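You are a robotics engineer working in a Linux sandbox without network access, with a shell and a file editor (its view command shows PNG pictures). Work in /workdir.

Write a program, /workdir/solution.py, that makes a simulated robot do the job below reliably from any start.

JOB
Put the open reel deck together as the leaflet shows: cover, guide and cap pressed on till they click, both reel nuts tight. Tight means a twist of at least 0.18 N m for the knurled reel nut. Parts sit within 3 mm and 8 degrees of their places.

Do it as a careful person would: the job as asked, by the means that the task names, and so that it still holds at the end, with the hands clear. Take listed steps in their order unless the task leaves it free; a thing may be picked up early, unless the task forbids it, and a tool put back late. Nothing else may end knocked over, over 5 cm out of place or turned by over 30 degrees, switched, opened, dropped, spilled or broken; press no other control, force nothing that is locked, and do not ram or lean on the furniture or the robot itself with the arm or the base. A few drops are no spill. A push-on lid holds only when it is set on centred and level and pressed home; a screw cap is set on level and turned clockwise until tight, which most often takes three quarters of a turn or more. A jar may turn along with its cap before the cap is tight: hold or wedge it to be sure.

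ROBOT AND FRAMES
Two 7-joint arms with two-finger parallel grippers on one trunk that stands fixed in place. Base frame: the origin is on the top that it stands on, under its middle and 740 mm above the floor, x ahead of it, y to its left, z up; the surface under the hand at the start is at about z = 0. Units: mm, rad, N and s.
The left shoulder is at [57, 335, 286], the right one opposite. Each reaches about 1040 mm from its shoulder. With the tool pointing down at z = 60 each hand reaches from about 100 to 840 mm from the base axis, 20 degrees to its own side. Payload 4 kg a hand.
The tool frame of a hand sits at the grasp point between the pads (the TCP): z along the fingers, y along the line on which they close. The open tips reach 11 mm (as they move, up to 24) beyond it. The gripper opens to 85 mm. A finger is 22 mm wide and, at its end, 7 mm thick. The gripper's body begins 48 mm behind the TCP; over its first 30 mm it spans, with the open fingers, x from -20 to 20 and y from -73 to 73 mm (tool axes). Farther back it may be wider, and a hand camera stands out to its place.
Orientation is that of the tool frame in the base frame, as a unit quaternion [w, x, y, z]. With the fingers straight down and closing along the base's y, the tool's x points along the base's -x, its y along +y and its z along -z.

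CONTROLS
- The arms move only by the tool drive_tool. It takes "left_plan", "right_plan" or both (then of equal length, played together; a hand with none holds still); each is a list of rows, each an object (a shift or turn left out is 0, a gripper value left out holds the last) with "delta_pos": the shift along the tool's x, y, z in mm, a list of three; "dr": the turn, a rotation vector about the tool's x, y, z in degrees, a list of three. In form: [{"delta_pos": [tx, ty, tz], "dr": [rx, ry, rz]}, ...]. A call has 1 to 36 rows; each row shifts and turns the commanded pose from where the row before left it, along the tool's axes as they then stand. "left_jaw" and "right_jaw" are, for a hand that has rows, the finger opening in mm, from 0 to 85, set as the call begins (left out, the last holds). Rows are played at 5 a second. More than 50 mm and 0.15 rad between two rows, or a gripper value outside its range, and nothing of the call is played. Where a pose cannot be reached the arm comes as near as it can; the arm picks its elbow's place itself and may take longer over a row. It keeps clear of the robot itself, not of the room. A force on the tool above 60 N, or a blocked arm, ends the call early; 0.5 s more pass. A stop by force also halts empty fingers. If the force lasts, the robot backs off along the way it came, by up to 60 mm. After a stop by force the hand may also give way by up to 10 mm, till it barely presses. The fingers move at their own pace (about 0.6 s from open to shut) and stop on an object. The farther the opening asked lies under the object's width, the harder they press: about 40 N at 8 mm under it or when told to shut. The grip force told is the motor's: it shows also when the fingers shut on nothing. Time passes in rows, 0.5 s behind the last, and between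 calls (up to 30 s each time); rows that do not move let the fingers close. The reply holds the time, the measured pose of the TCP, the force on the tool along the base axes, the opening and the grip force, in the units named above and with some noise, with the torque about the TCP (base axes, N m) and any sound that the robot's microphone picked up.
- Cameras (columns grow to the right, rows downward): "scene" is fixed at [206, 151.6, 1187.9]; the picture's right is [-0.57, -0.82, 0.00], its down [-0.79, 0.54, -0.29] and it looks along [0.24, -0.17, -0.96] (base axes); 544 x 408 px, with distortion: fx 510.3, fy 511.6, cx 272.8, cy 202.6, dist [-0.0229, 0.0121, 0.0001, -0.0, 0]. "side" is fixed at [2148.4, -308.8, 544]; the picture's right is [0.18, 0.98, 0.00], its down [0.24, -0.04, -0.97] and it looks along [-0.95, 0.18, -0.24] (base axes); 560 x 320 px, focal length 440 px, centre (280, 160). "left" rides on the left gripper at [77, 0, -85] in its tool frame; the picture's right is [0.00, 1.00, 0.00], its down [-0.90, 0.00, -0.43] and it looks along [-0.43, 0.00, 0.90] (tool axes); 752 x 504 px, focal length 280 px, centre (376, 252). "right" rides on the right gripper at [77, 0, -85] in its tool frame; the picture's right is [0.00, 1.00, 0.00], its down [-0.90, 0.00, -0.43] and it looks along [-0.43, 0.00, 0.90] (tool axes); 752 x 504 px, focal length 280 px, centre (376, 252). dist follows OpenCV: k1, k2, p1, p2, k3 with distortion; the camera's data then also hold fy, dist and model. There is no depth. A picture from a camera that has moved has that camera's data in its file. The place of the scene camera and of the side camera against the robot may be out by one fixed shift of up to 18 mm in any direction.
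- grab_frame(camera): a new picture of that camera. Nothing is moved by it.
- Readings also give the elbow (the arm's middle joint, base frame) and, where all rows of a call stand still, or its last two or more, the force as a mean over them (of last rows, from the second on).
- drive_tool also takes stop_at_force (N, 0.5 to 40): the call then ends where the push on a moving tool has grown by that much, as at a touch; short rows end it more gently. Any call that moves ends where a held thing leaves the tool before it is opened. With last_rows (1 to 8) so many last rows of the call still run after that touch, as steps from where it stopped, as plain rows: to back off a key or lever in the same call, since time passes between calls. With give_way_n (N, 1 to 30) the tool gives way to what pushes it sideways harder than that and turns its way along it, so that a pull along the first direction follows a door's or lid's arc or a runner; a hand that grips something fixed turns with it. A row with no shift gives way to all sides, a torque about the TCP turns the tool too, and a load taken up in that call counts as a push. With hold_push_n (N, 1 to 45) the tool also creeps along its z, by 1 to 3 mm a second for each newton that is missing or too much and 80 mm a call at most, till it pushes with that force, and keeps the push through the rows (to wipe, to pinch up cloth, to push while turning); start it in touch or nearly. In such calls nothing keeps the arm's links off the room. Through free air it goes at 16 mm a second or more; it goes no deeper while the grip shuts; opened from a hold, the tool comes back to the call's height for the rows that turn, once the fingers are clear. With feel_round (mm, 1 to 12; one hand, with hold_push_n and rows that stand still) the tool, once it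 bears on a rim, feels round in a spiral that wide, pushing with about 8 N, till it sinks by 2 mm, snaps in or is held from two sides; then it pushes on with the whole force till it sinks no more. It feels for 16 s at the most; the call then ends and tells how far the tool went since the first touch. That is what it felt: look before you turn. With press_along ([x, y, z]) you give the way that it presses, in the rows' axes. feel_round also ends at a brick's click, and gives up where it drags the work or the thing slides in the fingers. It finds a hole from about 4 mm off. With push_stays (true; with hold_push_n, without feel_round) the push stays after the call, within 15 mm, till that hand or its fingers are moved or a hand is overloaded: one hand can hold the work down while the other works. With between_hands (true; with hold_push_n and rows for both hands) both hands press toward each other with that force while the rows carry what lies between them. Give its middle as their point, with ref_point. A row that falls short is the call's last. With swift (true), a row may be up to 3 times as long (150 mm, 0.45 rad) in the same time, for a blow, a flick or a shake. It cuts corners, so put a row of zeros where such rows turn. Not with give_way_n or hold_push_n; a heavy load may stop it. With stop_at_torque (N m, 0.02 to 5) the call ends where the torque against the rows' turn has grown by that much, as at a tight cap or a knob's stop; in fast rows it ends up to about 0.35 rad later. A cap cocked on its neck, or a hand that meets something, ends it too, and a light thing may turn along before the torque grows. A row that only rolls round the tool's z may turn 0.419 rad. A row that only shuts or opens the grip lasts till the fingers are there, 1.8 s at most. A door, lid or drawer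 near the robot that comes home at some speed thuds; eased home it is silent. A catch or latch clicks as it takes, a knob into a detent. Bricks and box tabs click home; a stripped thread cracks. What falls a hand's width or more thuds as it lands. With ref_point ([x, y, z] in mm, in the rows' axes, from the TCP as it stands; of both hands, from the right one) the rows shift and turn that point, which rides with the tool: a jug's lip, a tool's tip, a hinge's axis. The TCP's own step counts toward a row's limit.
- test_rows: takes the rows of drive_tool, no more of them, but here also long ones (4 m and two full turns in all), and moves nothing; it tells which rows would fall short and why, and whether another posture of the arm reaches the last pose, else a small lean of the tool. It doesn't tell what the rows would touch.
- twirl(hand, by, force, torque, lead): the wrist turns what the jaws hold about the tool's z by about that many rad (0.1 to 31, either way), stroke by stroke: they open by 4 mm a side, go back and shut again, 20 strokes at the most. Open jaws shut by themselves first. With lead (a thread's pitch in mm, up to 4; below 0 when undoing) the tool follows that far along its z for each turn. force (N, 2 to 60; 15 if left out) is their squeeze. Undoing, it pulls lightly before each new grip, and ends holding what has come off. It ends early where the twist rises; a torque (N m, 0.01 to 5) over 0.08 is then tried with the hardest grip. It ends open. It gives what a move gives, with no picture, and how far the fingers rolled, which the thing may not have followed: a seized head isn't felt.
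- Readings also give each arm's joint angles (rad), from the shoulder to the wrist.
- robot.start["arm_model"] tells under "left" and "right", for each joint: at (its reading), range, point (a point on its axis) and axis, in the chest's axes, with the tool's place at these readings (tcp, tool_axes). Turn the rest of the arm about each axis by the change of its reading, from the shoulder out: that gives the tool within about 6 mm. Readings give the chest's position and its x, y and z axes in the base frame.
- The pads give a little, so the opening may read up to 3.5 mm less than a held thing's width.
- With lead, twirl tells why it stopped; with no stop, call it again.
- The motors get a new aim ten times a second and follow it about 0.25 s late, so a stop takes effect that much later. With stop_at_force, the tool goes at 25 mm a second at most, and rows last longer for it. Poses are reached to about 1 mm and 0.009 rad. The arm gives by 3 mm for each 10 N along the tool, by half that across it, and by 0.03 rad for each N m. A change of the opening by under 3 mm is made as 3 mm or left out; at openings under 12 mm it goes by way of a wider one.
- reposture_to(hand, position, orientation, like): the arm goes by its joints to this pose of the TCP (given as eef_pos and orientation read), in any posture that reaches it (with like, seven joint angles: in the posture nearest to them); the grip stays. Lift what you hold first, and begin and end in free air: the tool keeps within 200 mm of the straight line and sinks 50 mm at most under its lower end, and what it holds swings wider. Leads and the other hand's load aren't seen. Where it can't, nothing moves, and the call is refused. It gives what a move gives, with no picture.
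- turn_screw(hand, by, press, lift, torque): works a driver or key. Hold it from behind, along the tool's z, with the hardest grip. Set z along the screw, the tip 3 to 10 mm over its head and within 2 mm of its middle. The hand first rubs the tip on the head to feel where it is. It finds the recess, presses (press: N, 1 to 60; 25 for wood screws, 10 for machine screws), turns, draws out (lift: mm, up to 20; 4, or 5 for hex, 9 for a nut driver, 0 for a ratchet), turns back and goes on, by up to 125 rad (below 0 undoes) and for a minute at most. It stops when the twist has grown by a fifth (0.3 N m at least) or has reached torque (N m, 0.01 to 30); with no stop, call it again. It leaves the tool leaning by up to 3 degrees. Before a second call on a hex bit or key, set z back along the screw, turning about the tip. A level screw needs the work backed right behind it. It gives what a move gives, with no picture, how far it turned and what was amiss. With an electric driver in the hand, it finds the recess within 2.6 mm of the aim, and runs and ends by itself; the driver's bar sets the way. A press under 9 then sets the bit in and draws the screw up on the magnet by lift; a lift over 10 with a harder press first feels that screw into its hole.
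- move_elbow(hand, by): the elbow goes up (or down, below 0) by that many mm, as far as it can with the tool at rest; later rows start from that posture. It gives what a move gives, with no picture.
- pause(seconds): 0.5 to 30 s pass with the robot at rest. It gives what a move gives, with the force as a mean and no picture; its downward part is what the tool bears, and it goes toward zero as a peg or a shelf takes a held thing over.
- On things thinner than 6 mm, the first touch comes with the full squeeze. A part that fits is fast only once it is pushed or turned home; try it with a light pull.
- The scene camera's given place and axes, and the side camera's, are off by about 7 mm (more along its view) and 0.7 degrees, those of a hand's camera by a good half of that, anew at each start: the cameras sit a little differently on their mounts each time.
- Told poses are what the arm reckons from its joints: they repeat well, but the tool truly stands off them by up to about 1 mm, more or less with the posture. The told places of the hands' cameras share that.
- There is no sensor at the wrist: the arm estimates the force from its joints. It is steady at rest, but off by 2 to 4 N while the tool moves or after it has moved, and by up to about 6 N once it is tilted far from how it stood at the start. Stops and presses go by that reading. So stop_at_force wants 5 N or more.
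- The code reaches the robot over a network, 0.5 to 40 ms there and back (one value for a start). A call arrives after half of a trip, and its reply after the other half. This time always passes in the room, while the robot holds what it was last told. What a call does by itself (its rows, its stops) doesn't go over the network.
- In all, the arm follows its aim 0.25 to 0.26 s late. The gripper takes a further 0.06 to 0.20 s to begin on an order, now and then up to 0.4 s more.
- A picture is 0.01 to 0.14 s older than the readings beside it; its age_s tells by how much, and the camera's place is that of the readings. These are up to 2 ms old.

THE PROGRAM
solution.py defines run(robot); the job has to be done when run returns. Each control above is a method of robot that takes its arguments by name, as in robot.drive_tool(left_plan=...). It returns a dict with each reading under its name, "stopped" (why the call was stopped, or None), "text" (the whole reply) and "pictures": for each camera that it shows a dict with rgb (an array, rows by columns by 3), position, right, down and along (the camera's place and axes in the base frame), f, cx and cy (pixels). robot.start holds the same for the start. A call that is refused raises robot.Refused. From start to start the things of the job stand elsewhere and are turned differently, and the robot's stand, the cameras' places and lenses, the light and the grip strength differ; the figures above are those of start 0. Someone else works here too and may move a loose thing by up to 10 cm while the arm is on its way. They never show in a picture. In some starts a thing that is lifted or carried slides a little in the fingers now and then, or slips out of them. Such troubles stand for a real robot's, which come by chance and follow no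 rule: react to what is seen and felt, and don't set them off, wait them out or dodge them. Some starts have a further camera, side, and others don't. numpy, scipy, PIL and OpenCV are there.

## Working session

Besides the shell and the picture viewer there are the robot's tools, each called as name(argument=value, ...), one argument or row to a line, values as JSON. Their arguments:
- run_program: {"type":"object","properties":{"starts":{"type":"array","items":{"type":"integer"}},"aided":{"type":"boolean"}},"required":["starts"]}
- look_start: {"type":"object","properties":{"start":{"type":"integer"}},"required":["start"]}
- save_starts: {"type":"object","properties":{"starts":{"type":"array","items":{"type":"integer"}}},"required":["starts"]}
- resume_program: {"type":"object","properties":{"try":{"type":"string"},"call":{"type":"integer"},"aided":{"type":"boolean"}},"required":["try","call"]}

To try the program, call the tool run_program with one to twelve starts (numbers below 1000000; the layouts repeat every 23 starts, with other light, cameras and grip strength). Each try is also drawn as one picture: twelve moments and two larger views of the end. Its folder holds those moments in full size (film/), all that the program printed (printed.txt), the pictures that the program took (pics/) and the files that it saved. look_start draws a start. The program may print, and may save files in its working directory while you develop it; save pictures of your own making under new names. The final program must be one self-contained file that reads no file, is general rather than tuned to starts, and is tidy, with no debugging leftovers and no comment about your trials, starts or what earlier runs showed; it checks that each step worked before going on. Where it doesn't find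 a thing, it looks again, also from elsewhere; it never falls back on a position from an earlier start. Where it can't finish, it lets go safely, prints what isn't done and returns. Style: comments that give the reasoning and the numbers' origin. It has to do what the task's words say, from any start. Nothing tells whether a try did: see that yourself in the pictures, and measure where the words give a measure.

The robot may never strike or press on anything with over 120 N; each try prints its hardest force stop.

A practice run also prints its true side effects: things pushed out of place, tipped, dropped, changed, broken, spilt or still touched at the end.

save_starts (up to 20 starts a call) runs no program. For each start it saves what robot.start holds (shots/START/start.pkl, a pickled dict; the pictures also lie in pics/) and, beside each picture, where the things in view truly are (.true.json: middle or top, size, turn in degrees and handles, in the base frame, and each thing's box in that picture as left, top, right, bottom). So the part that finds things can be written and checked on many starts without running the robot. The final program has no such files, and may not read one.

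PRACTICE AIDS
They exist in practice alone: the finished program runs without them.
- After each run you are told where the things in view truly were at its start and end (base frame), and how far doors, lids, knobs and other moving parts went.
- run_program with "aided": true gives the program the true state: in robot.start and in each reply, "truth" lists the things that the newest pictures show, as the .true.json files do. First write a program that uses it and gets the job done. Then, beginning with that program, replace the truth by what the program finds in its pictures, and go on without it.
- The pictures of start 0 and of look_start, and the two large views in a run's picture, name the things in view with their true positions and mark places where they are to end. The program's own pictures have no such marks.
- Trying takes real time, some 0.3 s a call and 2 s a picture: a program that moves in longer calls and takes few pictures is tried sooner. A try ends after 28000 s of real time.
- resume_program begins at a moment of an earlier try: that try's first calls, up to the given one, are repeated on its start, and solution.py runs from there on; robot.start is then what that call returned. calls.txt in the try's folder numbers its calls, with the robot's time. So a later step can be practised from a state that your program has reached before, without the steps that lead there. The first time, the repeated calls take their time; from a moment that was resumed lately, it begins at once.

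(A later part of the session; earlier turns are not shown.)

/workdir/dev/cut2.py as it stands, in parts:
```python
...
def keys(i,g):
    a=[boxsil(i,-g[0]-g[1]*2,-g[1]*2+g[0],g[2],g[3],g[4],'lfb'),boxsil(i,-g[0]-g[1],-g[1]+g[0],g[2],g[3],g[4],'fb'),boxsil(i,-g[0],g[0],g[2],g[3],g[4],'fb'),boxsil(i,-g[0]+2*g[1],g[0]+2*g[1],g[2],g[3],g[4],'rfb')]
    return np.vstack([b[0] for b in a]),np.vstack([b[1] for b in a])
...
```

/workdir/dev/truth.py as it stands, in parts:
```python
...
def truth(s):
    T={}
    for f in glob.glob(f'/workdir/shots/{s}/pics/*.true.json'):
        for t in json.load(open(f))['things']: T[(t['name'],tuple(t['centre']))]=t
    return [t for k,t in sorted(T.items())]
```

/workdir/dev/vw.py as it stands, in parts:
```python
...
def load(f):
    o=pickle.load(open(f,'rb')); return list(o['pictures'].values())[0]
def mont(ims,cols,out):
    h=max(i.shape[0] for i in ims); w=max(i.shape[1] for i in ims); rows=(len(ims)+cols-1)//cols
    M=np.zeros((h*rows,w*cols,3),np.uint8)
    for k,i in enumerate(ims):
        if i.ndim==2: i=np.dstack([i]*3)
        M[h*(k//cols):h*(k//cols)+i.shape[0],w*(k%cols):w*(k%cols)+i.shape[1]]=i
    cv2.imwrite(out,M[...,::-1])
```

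View /workdir/v/a.png

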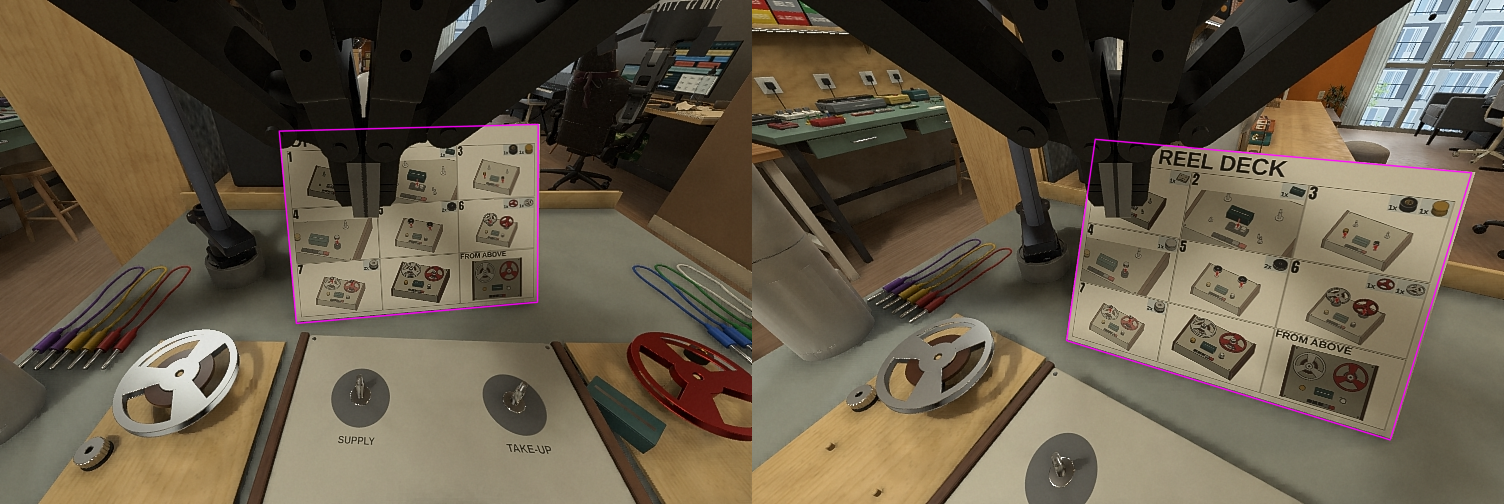

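```bash
cd /workdir; ls; ls dev runs shots | head -100; cat dev/lib0.py; cat dev/dry.py; cat dev/vw.py dev/truth.py
```

```text
dev
pics
runs
shots
solution.py
start0
v
dev:
ba.py
ba2.npy
ba2.py
cut.py
cut2.py
dry.py
e1.py
he.npy
leaf.py
lib0.py
t1.py
t2.py
truth.py
vw.py

runs:
003_start2
004_start2
006_start11
007_start11
008_start0
008_start11
008_start13

shots:
0
1
10
1000
11
12
13
14
15
16
17
18
19
2
20
21
22
23
29
3
37
38
4
43
46
5
52
6
60
7
8
9
99999
import numpy as np, pickle, cv2, time
from scipy.spatial.transform import Rotation as Rot
def quat_R(q): return Rot.from_quat([q[1],q[2],q[3],q[0]]).as_matrix()
def down(yaw_deg):
    "tool down, tool x (camera side) along yaw"
    a=np.radians(yaw_deg); x=np.array([np.cos(a),np.sin(a),0]); z=np.array([0,0,-1.]); return np.column_stack([x,np.cross(z,x),z])
def rotv(v): return Rot.from_rotvec(v).as_matrix()
CAM=np.array([77,0,-85.]); CR=np.column_stack([[0,1,0],[-0.903,0,-0.43],[-0.43,0,0.903]])
class Arm:
    def __init__(s,robot,h,st=None):
        s.r=robot; s.h=h; s.upd(st or robot.start); s.n=0
    def upd(s,o):
        s.o=o; s.p=np.array(o[s.h+'_eef_pos'],float); s.R=quat_R(o[s.h+'_orientation']); return o
    def rows(s,p,R,step=40,ang=0.14,p0=None,R0=None,n=None):
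        p0=s.p if p0 is None else p0; R0=s.R if R0 is None else R0
        rv=Rot.from_matrix(R0.T@R).as_rotvec(); d=np.array(p,float)-p0
        n=n or max(1,int(np.ceil(max(np.linalg.norm(d)/step,np.linalg.norm(rv)/ang))))
        out=[]
        for i in range(n):
            Ri=R0@rotv(rv*i/n)
            out.append({'delta_pos':(Ri.T@d/n).tolist(),'dr':np.degrees(rv/n).tolist()})
        return out
    def drive(s,rows,jaw=None,**k):
        a={s.h+'_plan':rows}
        if jaw is not None: a[s.h+'_jaw']=jaw
        return s.upd(s.r.drive_tool(**a,**k))
    def go(s,p,R=None,jaw=None,step=40,**k):
        R=s.R if R is None else R
        rows=s.rows(p,R,step)
        while rows:
            o=s.drive(rows[:36],jaw,**k); rows=rows[36:]
            if o['stopped']: print('STOP',o['stopped']); break
        print(s.h,'go',np.round(p,1),'err',np.round(s.p-p,1),np.round(np.degrees(Rot.from_matrix(R.T@s.R).as_rotvec()),2),'q',s.o[s.h+'_joint angles'])
        return o
    def shot(s,name,cam=None):
        o=s.r.grab_frame(camera=cam or s.h); s.upd(o) if s.h+'_eef_pos' in o else None
        pickle.dump(o,open(name+'.pkl','wb')); return o
def things(o,name): return [t for t in o['truth'] if t['name']==name]
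class Kin:
    def __init__(s,st,h):
        m=st['arm_model'][h]; s.q0=np.array(m['at']); s.lim=np.array(m['range']); s.c=np.array(st['chest position'])
        s.P=np.array(m['point'])+s.c; s.A=np.array(m['axis']); s.A/=np.linalg.norm(s.A,axis=1)[:,None]
        s.t=np.array(m['tcp'])+s.c; s.R=np.array(m['tool_axes']).T
    def fk(s,q):
        R=np.eye(3); t=np.zeros(3); P=[];A=[]
        for i in range(7):
            P.append(R@s.P[i]+t); A.append(R@s.A[i])
            Ri=cv2.Rodrigues(s.A[i]*(q[i]-s.q0[i]))[0]
            t=t+R@(s.P[i]-Ri@s.P[i]); R=R@Ri
        return R@s.t+t,R@s.R,np.array(P),np.array(A)
    def ik(s,p,R,q,it=60,m=0.05):
        q=np.array(q,float)
        for _ in range(it):
            pp,RR,P,A=s.fk(q)
            e=np.r_[(p-pp)/300,cv2.Rodrigues(R@RR.T)[0].ravel()]
            if np.linalg.norm(e)<1e-4: break
            J=np.r_[np.cross(A,pp-P).T/300,A.T]
            d=J.T@np.linalg.solve(J@J.T+1e-3*np.eye(6),e)
            d*=min(1,0.3/np.abs(d).max())
            q=np.clip(q+d,s.lim[:,0]+m,s.lim[:,1]-m)
        return q,np.linalg.norm(e)
def R_quat(R):
    q=Rot.from_matrix(R).as_quat(); return [float(q[3]),float(q[0]),float(q[1]),float(q[2])]
def repose(a,p,R,like=None):
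    k={} if like is None else {'like':[float(x) for x in like]}
    try: a.upd(a.r.reposture_to(hand=a.h,position=[float(x) for x in p],orientation=R_quat(R),**k))
    except a.r.Refused as e: print('REFUSED',e); return
    print(a.h,'repose',np.round(p,1),'err',np.round(a.p-p,1),a.o[a.h+'_joint angles'],a.o['time'],a.o['stopped'])
def campose(pos,al,right):
    al=np.array(al,float); al/=np.linalg.norm(al)
    right=right-al*(right@al); right/=np.linalg.norm(right)
    C=np.column_stack([right,np.cross(al,right),al]); Rt=Rot.from_matrix(C@CR.T).as_matrix()
    return pos-Rt@CAM,Rt
SH={'left':np.array([60,330.,286]),'right':np.array([60,-330.,286])}
def seed(h,p):
    d=np.array(p)-SH[h]; az=np.arctan2(d[1],d[0]); return np.array([-az if h=='left' else az,0.5,0,1.4,0,1.2,0])
def outyaw(h,p):
    d=np.array(p)-SH[h]; return np.degrees(np.arctan2(d[1],d[0]))
def to(a,K,p,Rt,sd=None):
    q,e=K.ik(np.array(p,float),Rt,seed(a.h,p) if sd is None else sd)
    if e>1e-3: print('ik fail',q.round(2),e)
    repose(a,p,Rt,q); return q
def frame(z,x):
    z=np.array(z,float); z/=np.linalg.norm(z); x=np.array(x,float); x=x-z*(x@z); x/=np.linalg.norm(x); return np.column_stack([x,np.cross(z,x),z])
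def brief(a): 
    o=a.o; print('   ',a.h,'p',a.p,'F',o[a.h+'_ft_force'],'T',o[a.h+'_ft_torque'],'w',o[a.h+'_width'],'g',o[a.h+'_grip_force'],'t',o['time'],'|',o['stopped'],'|',[l for l in o['text'].split('\n') if not l.startswith(('left_','right_','chest','time'))])
STILL=[{'delta_pos':[0,0,0]}]
# dry run: kinematic stand-in for the robot, prints the lowest points
import sys
src=open('solution.py').read(); exec(src)
np.set_printoptions(precision=2,suppress=True,linewidth=200)
class Fake:
    class Refused(Exception): pass
    def __init__(s,n):
        s.start=pickle.load(open(f'shots/{n}/start.pkl','rb')); s.K={h:Kin(s.start,h) for h in ('left','right')}; s.q={h:np.array(s.start[h+'_joint angles']) for h in s.K}
    def out(s):
        o=dict(s.start)
        for h in s.K:
            p,R,P,A=s.K[h].fk(s.q[h]); o[h+'_eef_pos']=p; o[h+'_orientation']=R_quat(R); o[h+'_joint angles']=s.q[h].round(2).tolist()+[('E',P[3].round().tolist(),'W',P[5].round().tolist())]
        return o
    def drive_tool(s,**k):
        for h in s.K:
            p,R,_,_=s.K[h].fk(s.q[h])
            for r in k.get(h+'_plan',[]):
                p=p+R@np.array(r.get('delta_pos',[0,0,0])); R=R@rotv(np.radians(r.get('dr',[0,0,0]))); s.q[h],e=s.K[h].ik(p,R,s.q[h],m=0)
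        return s.out()
    def reposture_to(s,hand,position,orientation,like=None): s.q[hand]=np.array(like); return s.out()
    def grab_frame(s,camera): return s.out()
import os; f=Fake(int(sys.argv[1])); os.chdir('/tmp'); run(f)
import pickle,sys,cv2,numpy as np
def load(f):
    o=pickle.load(open(f,'rb')); return list(o['pictures'].values())[0]
def mont(ims,cols,out):
    h=max(i.shape[0] for i in ims); w=max(i.shape[1] for i in ims); rows=(len(ims)+cols-1)//cols
    M=np.zeros((h*rows,w*cols,3),np.uint8)
    for k,i in enumerate(ims):
        if i.ndim==2: i=np.dstack([i]*3)
        M[h*(k//cols):h*(k//cols)+i.shape[0],w*(k%cols):w*(k%cols)+i.shape[1]]=i
    cv2.imwrite(out,M[...,::-1])
import json,glob
def truth(s):
    T={}
    for f in glob.glob(f'/workdir/shots/{s}/pics/*.true.json'):
        for t in json.load(open(f))['things']: T[(t['name'],tuple(t['centre']))]=t
    return [t for k,t in sorted(T.items())]
```

View /workdir/start0/pics/000_scene.png

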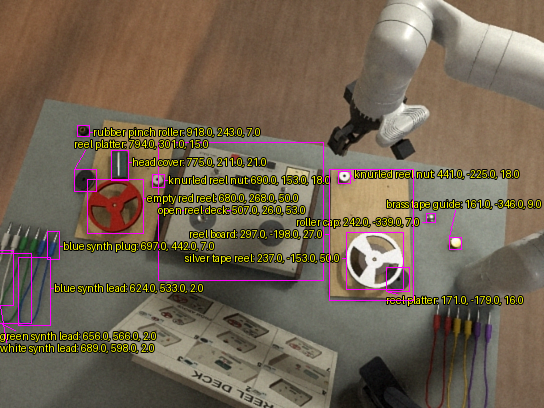

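```bash
cd /workdir; cat shots/0/pics/000_scene.true.json | head -c 3500; echo; python3 - <<'E'
import sys; sys.path.insert(0,'dev')
from truth import truth
import pickle
st=pickle.load(open('shots/0/start.pkl','rb'))
print(st.keys()); print({k:(v if k!='rgb' else v.shape) for k,v in st['pictures']['scene'].items()})
print({k:(v if k!='rgb' else v.shape) for k,v in st['pictures']['left'].items()})
print(st['arm_model'])
E
ls runs/006_start11 runs/007_start11 runs/004_start2; ls v
```

```text
{"time_s": 0.0, "things": [{"name": "open reel deck", "centre": [507.0, 26.0, 53.0], "size": [330.0, 254.0, 106.0], "yaw": 43.0, "tilt": 0, "foot_top_z": [0.0, 106.0], "box": [158, 142, 323, 280]}, {"name": "reel platter", "centre": [171.0, -179.0, 16.0], "size": [52.0, 52.0, 14.0], "yaw": -50.0, "tilt": 0, "foot_top_z": [9.0, 23.0], "box": [386, 267, 409, 291]}, {"name": "silver tape reel", "centre": [237.0, -153.0, 50.0], "size": [127.0, 125.0, 12.0], "yaw": 33.0, "tilt": 0, "foot_top_z": [44.0, 56.0], "box": [346, 232, 403, 289]}, {"name": "reel platter", "centre": [794.0, 301.0, 15.0], "size": [52.0, 52.0, 14.0], "yaw": 114.0, "tilt": 18, "foot_top_z": [-3.0, 32.0], "box": [74, 169, 96, 191]}, {"name": "empty red reel", "centre": [680.0, 268.0, 50.0], "size": [127.0, 125.0, 12.0], "yaw": 68.0, "tilt": 0, "foot_top_z": [44.0, 56.0], "box": [87, 179, 143, 233]}, {"name": "rubber pinch roller", "centre": [918.0, 243.0, 7.0], "size": [26.0, 26.0, 14.0], "yaw": 91.0, "tilt": 0, "foot_top_z": [0.0, 14.0], "box": [77, 125, 89, 136]}, {"name": "knurled reel nut", "centre": [441.0, -225.0, 18.0], "size": [28.0, 28.0, 17.0], "yaw": -28.0, "tilt": 0, "foot_top_z": [9.0, 26.0], "box": [338, 171, 350, 183]}, {"name": "knurled reel nut", "centre": [690.0, 153.0, 18.0], "size": [28.0, 28.0, 17.0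], "yaw": 20.0, "tilt": 0, "foot_top_z": [9.0, 26.0], "box": [152, 174, 164, 187]}, {"name": "roller cap", "centre": [242.0, -339.0, 7.0], "size": [19.0, 19.0, 13.0], "yaw": 40.0, "tilt": 0, "foot_top_z": [0.0, 13.0], "box": [426, 213, 435, 222]}, {"name": "brass tape guide", "centre": [161.0, -346.0, 9.0], "size": [24.0, 24.0, 18.0], "yaw": -63.0, "tilt": 0, "foot_top_z": [0.0, 18.0], "box": [449, 237, 461, 249]}, {"name": "head cover", "centre": [775.0, 211.0, 21.0], "size": [71.0, 35.0, 24.0], "yaw": -29.0, "tilt": 0, "foot_top_z": [9.0, 33.0], "box": [111, 150, 128, 180]}, {"name": "reel board", "centre": [297.0, -198.0, 27.0], "size": [190.0, 310.0, 54.0], "yaw": 53.0, "tilt": 0, "foot_top_z": [0.0, 54.0], "box": [329, 169, 413, 300]}, {"name": "blue synth lead", "centre": [624.0, 533.0, 2.0], "corners": [[584.0, 589.0, 2.0], [565.0, 572.0, 2.0], [674.0, 465.0, 7.0], [691.0, 483.0, 7.0]], "top_z": 7.0, "box": [18, 257, 50, 325]}, {"name": "green synth lead", "centre": [656.0, 566.0, 2.0], "corners": [[608.0, 624.0, 2.0], [597.0, 610.0, 2.0], [706.0, 498.0, 7.0], [724.0, 516.0, 7.0]], "top_z": 7.0, "box": [-1, 253, 31, 323]}, {"name": "white synth lead", "centre": [689.0, 598.0, 2.0], "corners": [[641.0, 656.0, 2.0], [630.0, 642.0, 2.0], [739.0, 531.0, 7.0], [756.0, 548.0, 7.0]], "top_z": 7.0, "box": [-1, 250, 13, 305]}, {"name": "blue synth plug", "centre": [697.0, 442.0, 7.0], "size": [14.0, 14.0, 70.0], "yaw": 45.0, "tilt": 90, "foot_top_z": [0.0, 14.0], "box": [47, 231, 59, 259]}]}
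dict_keys(['stopped', 'text', 'time', 'left_eef_pos', 'left_orientation', 'left_ft_force', 'left_ft_torque', 'left_width', 'left_grip_force', 'left_joint angles', 'left_elbow', 'right_eef_pos', 'right_orientation', 'right_ft_force', 'right_ft_torque', 'right_width', 'right_grip_force', 'right_joint angles', 'right_elbow', 'chest position', 'chest axes', 'pictures', 'arm_model'])
{'position': array([ 206. ,  151.6, 1187.9]), 'right': array([-0.5661, -0.8244,  0.    ]), 'down': array([-0.7883,  0.5413, -0.2924]), 'along': array([ 0.2411, -0.1655, -0.9563]), 'f': 510.3, 'cx': 272.8, 'cy': 202.6, 'fy': 511.6, 'dist': array([-0.0229,  0.0121,  0.0001, -0.    ,  0.    ]), 'model': 'radial', 'age_s': 0.03, 'rgb': (408, 544, 3)}
{'position': array([344.2, 636.1, 371.5]), 'right': array([-5.e-04,  1.e+00, -2.e-04]), 'down': array([9.031e-01, 5.000e-04, 4.296e-01]), 'along': array([ 4.296e-01,  1.000e-04, -9.031e-01]), 'f': 279.9, 'cx': 376.0, 'cy': 252.0, 'age_s': 0.039, 'rgb': (504, 752, 3)}
{'left': {'at': [-0.54681, 0.41294, 0.24365, 1.40708, -0.09913, 1.33378, -2.34694], 'range': [[-3.05433, 3.05433], [-2.19911, 2.19911], [-3.05433, 3.05433], [0.03491, 2.53073], [-3.05433, 3.05433], [-2.04204, 2.04204], [-3.05433, 3.05433]], 'point': [[60.0, 330.0, -128.3], [57.2, 334.6, 0.0], [126.0, 383.9, 192.7], [202.6, 423.3, 384.8], [349.0, 563.3, 335.2], [421.3, 636.6, 310.3], [421.3, 636.5, 142.9]], 'axis': [[0.0, 0.0, -1.0], [-0.52, 0.8542, 0.0], [0.3429, 0.2087, 0.9159], [-0.6934, 0.7141, 0.0968], [0.6812, 0.6933, -0.235], [-0.7132, 0.701, 0.0007], [-0.0006, 0.0003, -1.0]], 'slides': [False, False, False, False, False, False, False], 'tcp': [421.2, 636.6, 0.8], 'tool_axes': [[-1.0, 0.0006, 0.0006], [0.0006, 1.0, 0.0003], [-0.0006, 0.0003, -1.0]]}, 'right': {'at': [-0.20909, 0.23492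, -0.72239, 1.54846, 0.1576, 1.41825, 2.61834], 'range': [[-3.05433, 3.05433], [-2.19911, 2.19911], [-3.05433, 3.05433], [0.03491, 2.53073], [-3.05433, 3.05433], [-2.04204, 2.04204], [-3.05433, 3.05433]], 'point': [[60.0, -330.0, -128.3], [58.9, -335.3, 0.0], [105.5, -351.7, 204.6], [150.3, -356.3, 410.2], [325.7, -247.8, 379.4], [416.3, -195.3, 363.2], [416.2, -195.4, 195.7]], 'axis': [[0.0, 0.0, 1.0], [0.2075, 0.9782, 0.0], [-0.2277, 0.0483, -0.9725], [-0.4734, 0.8673, 0.1539], [-0.8558, -0.4942, 0.1528], [-0.5002, 0.8659, -0.0012], [0.0002, 0.0015, 1.0]], 'slides': [False, False, False, False, False, False, False], 'tcp': [416.1, -195.6, 53.7], 'tool_axes': [[-1.0, -0.0007, 0.0002], [-0.0007, 1.0, -0.0015], [-0.0002, -0.0015, -1.0]]}}
runs/004_start2:
calls.txt
deck0.pkl
deck1.pkl
deck2.pkl
deck3.pkl
deck4.pkl
deck5.pkl
film
film.png
leaf0.pkl
leaf1.pkl
leaf2.pkl
leaf3.pkl
leaf4.pkl
leaf5.pkl
pics
printed.txt
solution.py

runs/006_start11:
calls.txt
cap_grip.pkl
cap_held.pkl
cap_pre.pkl
cap_v0.pkl
cap_v1.pkl
cap_v2.pkl
cover_grip.pkl
cover_held.pkl
cover_pre.pkl
cover_v0.pkl
cover_v1.pkl
cover_v2.pkl
film
film.png
guide_grip.pkl
guide_held.pkl
guide_pre.pkl
guide_v0.pkl
guide_v1.pkl
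guide_v2.pkl
nut_grip.pkl
nut_held.pkl
nut_pre.pkl
nut_v0.pkl
nut_v1.pkl
nut_v2.pkl
pics
platter_grip.pkl
platter_held.pkl
platter_pre.pkl
platter_v0.pkl
platter_v1.pkl
platter_v2.pkl
printed.txt
roller_grip.pkl
roller_held.pkl
roller_pre.pkl
roller_v0.pkl
roller_v1.pkl
roller_v2.pkl
solution.py

runs/007_start11:
calls.txt
film
film.png
pics
printed.txt
solution.py
v00.pkl
v01.pkl
v02.pkl
v03.pkl
v04.pkl
v05.pkl
v06.pkl
v07.pkl
v08.pkl
v09.pkl
v10.pkl
v11.pkl
v12.pkl
v13.pkl
v14.pkl
v15.pkl
v16.pkl
v17.pkl
v18.pkl
v19.pkl
v20.pkl
v21.pkl
v22.pkl
v23.pkl
v24.pkl
v25.pkl
v26.pkl
v27.pkl
a.png
b.png
m0.png
m1.png
m2.png
m3.png
```

```bash
cd /workdir; python3 - <<'E'
import sys; sys.path.insert(0,'dev')
from vw import *
ims=[load(f'runs/006_start11/{n}_v0.pkl')['rgb'] for n in ['guide','cap','platter','cover']]
mont(ims,2,'v/a.png')
ims=[load(f'runs/007_start11/v{n:02d}.pkl')['rgb'] for n in [0,5,14,22]]
mont(ims,2,'v/b.png')
E
python3 - <<'E'
import sys; sys.path.insert(0,'/workdir/dev')
from truth import truth
import numpy as np
for s in range(23):
    T=truth(s); d=[t for t in T if t['name']=='open reel deck'][0]
    a=np.radians(d['yaw']); c=np.array(d['centre'][:2]); R=np.array([[np.cos(a),np.sin(a)],[-np.sin(a),np.cos(a)]])
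    out=f"{s:2d} deck {d['centre'][:2]} {d['yaw']:.0f} |"
    for t in T:
        n=t['name']
        if any(k in n for k in ['platter','roller','nut','guide','cover']) and 'board' not in n:
            p=np.array(t['centre']); r=min(np.hypot(p[0]-60,p[1]-330),np.hypot(p[0]-60,p[1]+330))
            out+=f" {n.split()[-1][:4]}({p[0]:.0f},{p[1]:.0f},{p[2]:.0f} r{r:.0f}"+(f" T{t['tilt']}" if t['tilt']>3 else '')+")"
    print(out)
E
```

```text
 0 deck [507.0, 26.0] 43 | guid(161,-346,9 r102) cove(775,211,21 r725) nut(441,-225,18 r395) nut(690,153,18 r654) plat(171,-179,16 r187) plat(794,301,15 r735 T18) cap(242,-339,7 r182) roll(918,243,7 r862)
 1 deck [448.0, -15.0] 51 | guid(272,-409,18 r226) cove(721,277,19 r663 T14) nut(95,-251,18 r86) nut(847,245,9 r792) plat(168,-337,15 r108 T19) plat(586,311,16 r526) cap(415,-279,7 r359) roll(720,86,16 r704)
 2 deck [465.0, 3.0] 44 | guid(281,-429,9 r242) cove(810,140,21 r774) nut(474,-233,9 r425) nut(584,342,9 r524) plat(313,-191,16 r289) plat(871,291,7 r812) cap(232,-339,16 r172) roll(631,175,16 r592)
 3 deck [487.0, 19.0] 47 | guid(375,-213,18 r336) cove(883,243,12 r828) nut(425,-233,18 r378) nut(779,372,9 r720) plat(309,-377,16 r253) plat(638,183,16 r596) cap(279,-93,16 r323) roll(590,347,13 r530 T38)
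 4 deck [489.0, -1.0] 36 | guid(254,-91,18 r308) cove(686,172,21 r646) nut(300,-162,18 r293) nut(877,216,9 r825) plat(203,-321,12 r143 T12) plat(808,286,12 r749 T12) cap(410,-274,16 r354) roll(559,295,16 r500)
 5 deck [489.0, -10.0] 49 | guid(402,-240,18 r354) cove(709,337,20 r649 T12) nut(313,-393,14 r261 T26) nut(755,227,18 r703) plat(249,-311,16 r190) plat(792,378,7 r734) cap(188,-367,7 r133) roll(897,218,7 r844)
 6 deck [482.0, 22.0] 40 | guid(403,-183,12 r373 T90) cove(673,160,21 r636) nut(269,-100,18 r311) nut(850,355,9 r790) plat(328,-298,16 r270) plat(770,263,16 r713) cap(326,-384,16 r271) roll(775,129,16 r743)
 7 deck [501.0, 5.0] 49 | guid(260,-86,18 r315) cove(634,393,21 r577) nut(380,-315,14 r320 T30) nut(758,52,9 r751) plat(325,-209,16 r291) plat(775,324,13 r715 T13) cap(147,-179,16 r174) roll(800,129,16 r767)
 8 deck [484.0, 4.0] 40 | guid(233,-87,18 r298) cove(601,360,21 r542 T13) nut(364,-336,18 r304) nut(596,202,18 r551) plat(296,-259,16 r246) plat(787,376,7 r728) cap(377,-237,16 r330) roll(788,119,16 r758)
 9 deck [472.0, 13.0] 51 | guid(200,-47,14 r316 T28) cove(785,79,20 r767 T14) nut(125,-126,14 r214 T32) nut(554,233,9 r503) plat(158,-296,7 r104) plat(655,376,16 r597) cap(378,-228,16 r334) roll(703,131,16 r673)
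10 deck [477.0, 18.0] 45 | guid(350,-147,12 r343 T90) cove(825,121,19 r793 T11) nut(337,-254,18 r287) nut(728,29,9 r733) plat(219,-244,16 r181) plat(750,301,16 r691) cap(224,-69,16 r308) roll(681,166,16 r642)
11 deck [474.0, -2.0] 42 | guid(253,-403,9 r206) cove(594,195,21 r551) nut(204,-245,18 r167) nut(735,207,18 r686) plat(341,-318,16 r281) plat(834,284,7 r775) cap(289,-426,7 r248) roll(661,372,16 r602)
12 deck [504.0, 15.0] 44 | guid(319,-373,18 r263) cove(633,193,21 r589) nut(439,-219,9 r395) nut(809,348,9 r749) plat(166,-282,15 r116 T19) plat(898,274,7 r840) cap(109,-151,16 r186) roll(737,294,16 r678)
13 deck [450.0, -49.0] 39 | guid(348,-274,18 r293) cove(620,121,21 r598) nut(153,-128,18 r222) nut(847,211,9 r796) plat(119,-249,16 r100) plat(760,351,7 r700) cap(355,-320,16 r295) roll(703,256,16 r647)
14 deck [477.0, 18.0] 45 | guid(240,-254,18 r195) cove(704,154,21 r668) nut(281,-104,14 r316 T27) nut(832,295,9 r773) plat(270,-397,12 r220 T13) plat(728,20,7 r736) cap(154,-296,7 r100 T180) roll(607,215,16 r559)
15 deck [477.0, -18.0] 135 | guid(790,-370,9 r731) cove(127,157,21 r186) nut(163,325,9 r103) nut(751,-158,18 r712) plat(351,154,15 r340 T19) plat(736,-60,16 r728) cap(864,-146,16 r825) roll(310,391,13 r257 T36)
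16 deck [500.0, 16.0] 48 | guid(389,-172,9 r365) cove(834,139,21 r797) nut(257,-319,18 r197) nut(724,116,18 r698) plat(119,-175,16 r166) plat(635,352,16 r575) cap(283,-102,16 r319) roll(903,283,7 r844)
17 deck [508.0, 12.0] 41 | guid(442,-250,18 r390) cove(900,190,17 r852 T9) nut(364,-240,18 r317) nut(688,131,18 r659) plat(312,-120,16 r328) plat(824,365,7 r765) roll(725,336,16 r665)
18 deck [496.0, 20.0] 48 | guid(380,-164,12 r360 T89) cove(759,328,20 r699 T13) nut(169,-369,9 r116) nut(593,234,18 r542) plat(144,-188,16 r165) plat(808,260,16 r751) cap(244,-306,16 r186) roll(809,169,16 r766)
19 deck [511.0, 12.0] 47 | guid(325,-341,18 r265) cove(907,241,12 r852) nut(286,-307,18 r227) nut(689,141,18 r657) plat(152,-124,16 r226) plat(760,262,16 r703) cap(333,-107,16 r353) roll(825,323,7 r765)
20 deck [476.0, -10.0] 139 | guid(619,-150,12 r587 T90) cove(398,315,20 r338 T12) nut(225,334,9 r165) nut(741,-139,18 r707) plat(133,125,14 r218 T17) plat(580,-227,16 r530) cap(800,-103,16 r774) roll(359,225,16 r317)
21 deck [509.0, 19.0] 46 | guid(404,-296,18 r346) cove(660,351,21 r600) nut(289,-63,9 r352) nut(858,138,9 r821) plat(213,-315,16 r154 T20) plat(782,359,7 r723) cap(300,-296,16 r242) roll(774,100,16 r750)
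22 deck [489.0, 27.0] 50 | guid(344,-122,12 r352 T90) cove(781,65,19 r768 T11) nut(221,-85,18 r293) nut(722,128,18 r692) plat(258,-336,14 r198 T17) plat(778,321,12 r718 T11) cap(152,-301,7 r96) roll(890,172,7 r845)
```

View /workdir/v/a.png

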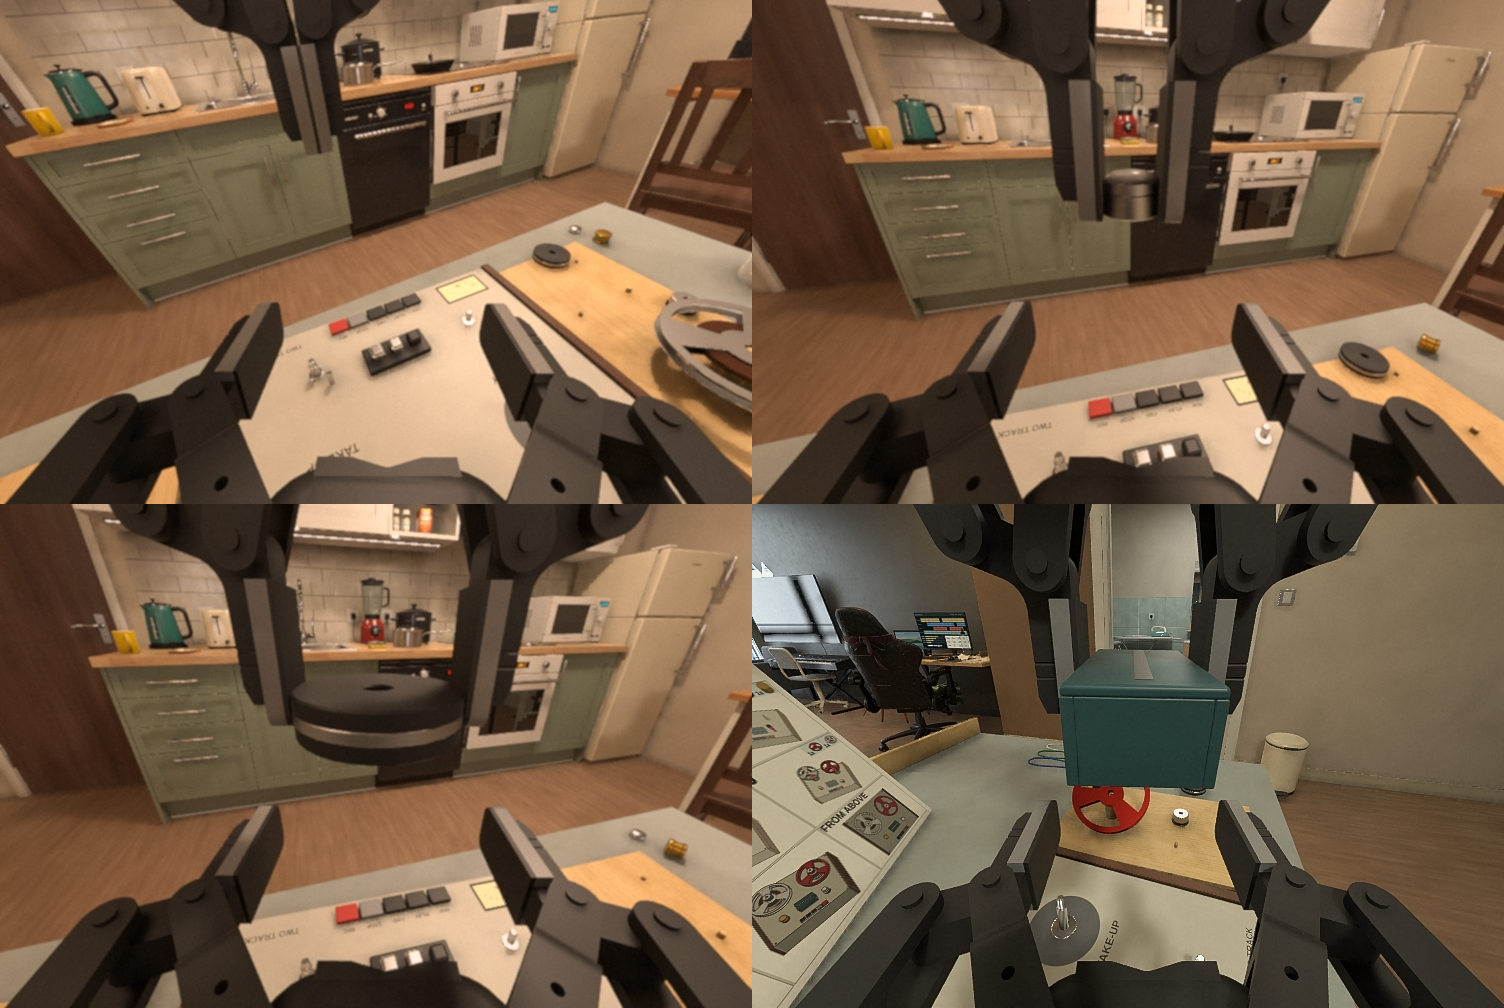

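View /workdir/v/b.png

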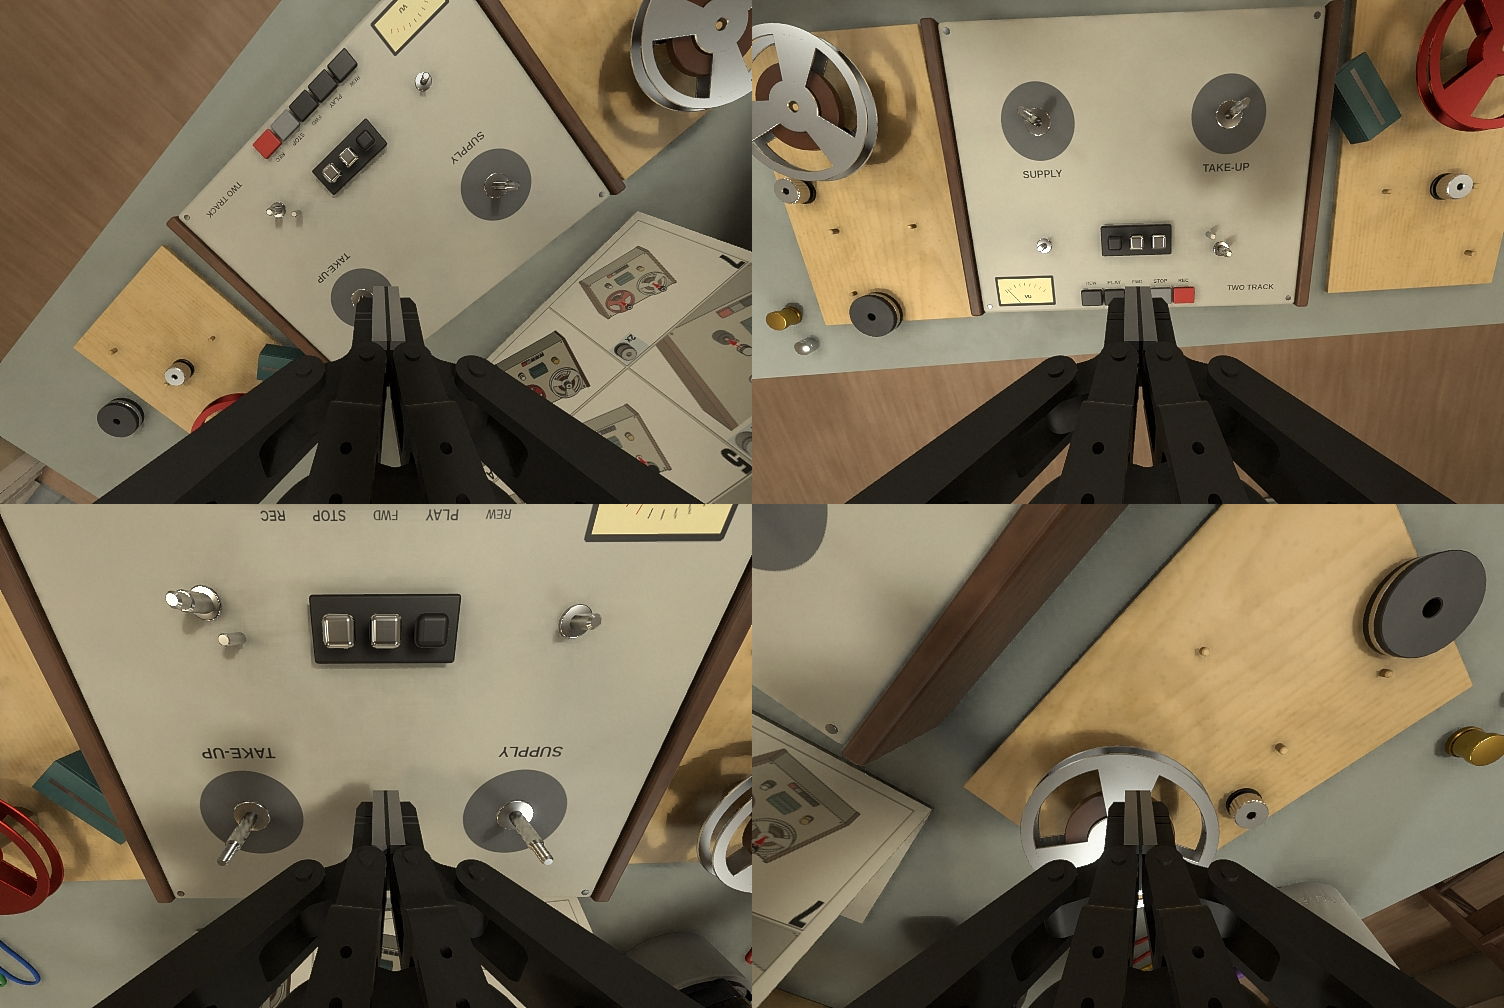

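```bash
cd /workdir; python3 - <<'E'
import sys; sys.path.insert(0,'dev')
from vw import *
ims=[]
for n in ['guide','cap','platter','cover','roller','nut']:
    for k in ['pre','held']:
        im=load(f'runs/006_start11/{n}_{k}.pkl')['rgb']
        c=im[150:450,236:516] if k=='pre' else im[170:470,236:516]
        ims.append(cv2.resize(c,None,fx=1.35,fy=1.35,interpolation=cv2.INTER_CUBIC))
mont(ims,4,'v/a.png')
ims=[]
for s in [0,6,15,20]:
    st=pickle.load(open(f'shots/{s}/start.pkl','rb'))
    if 'side' in st['pictures']: ims.append(cv2.resize(st['pictures']['side']['rgb'],None,fx=1.4,fy=1.4,interpolation=cv2.INTER_CUBIC))
    ims.append(cv2.resize(st['pictures']['scene']['rgb'],None,fx=1.4,fy=1.4,interpolation=cv2.INTER_CUBIC))
mont(ims[:6],2,'v/b.png')
E
```

```text
(no output)
```

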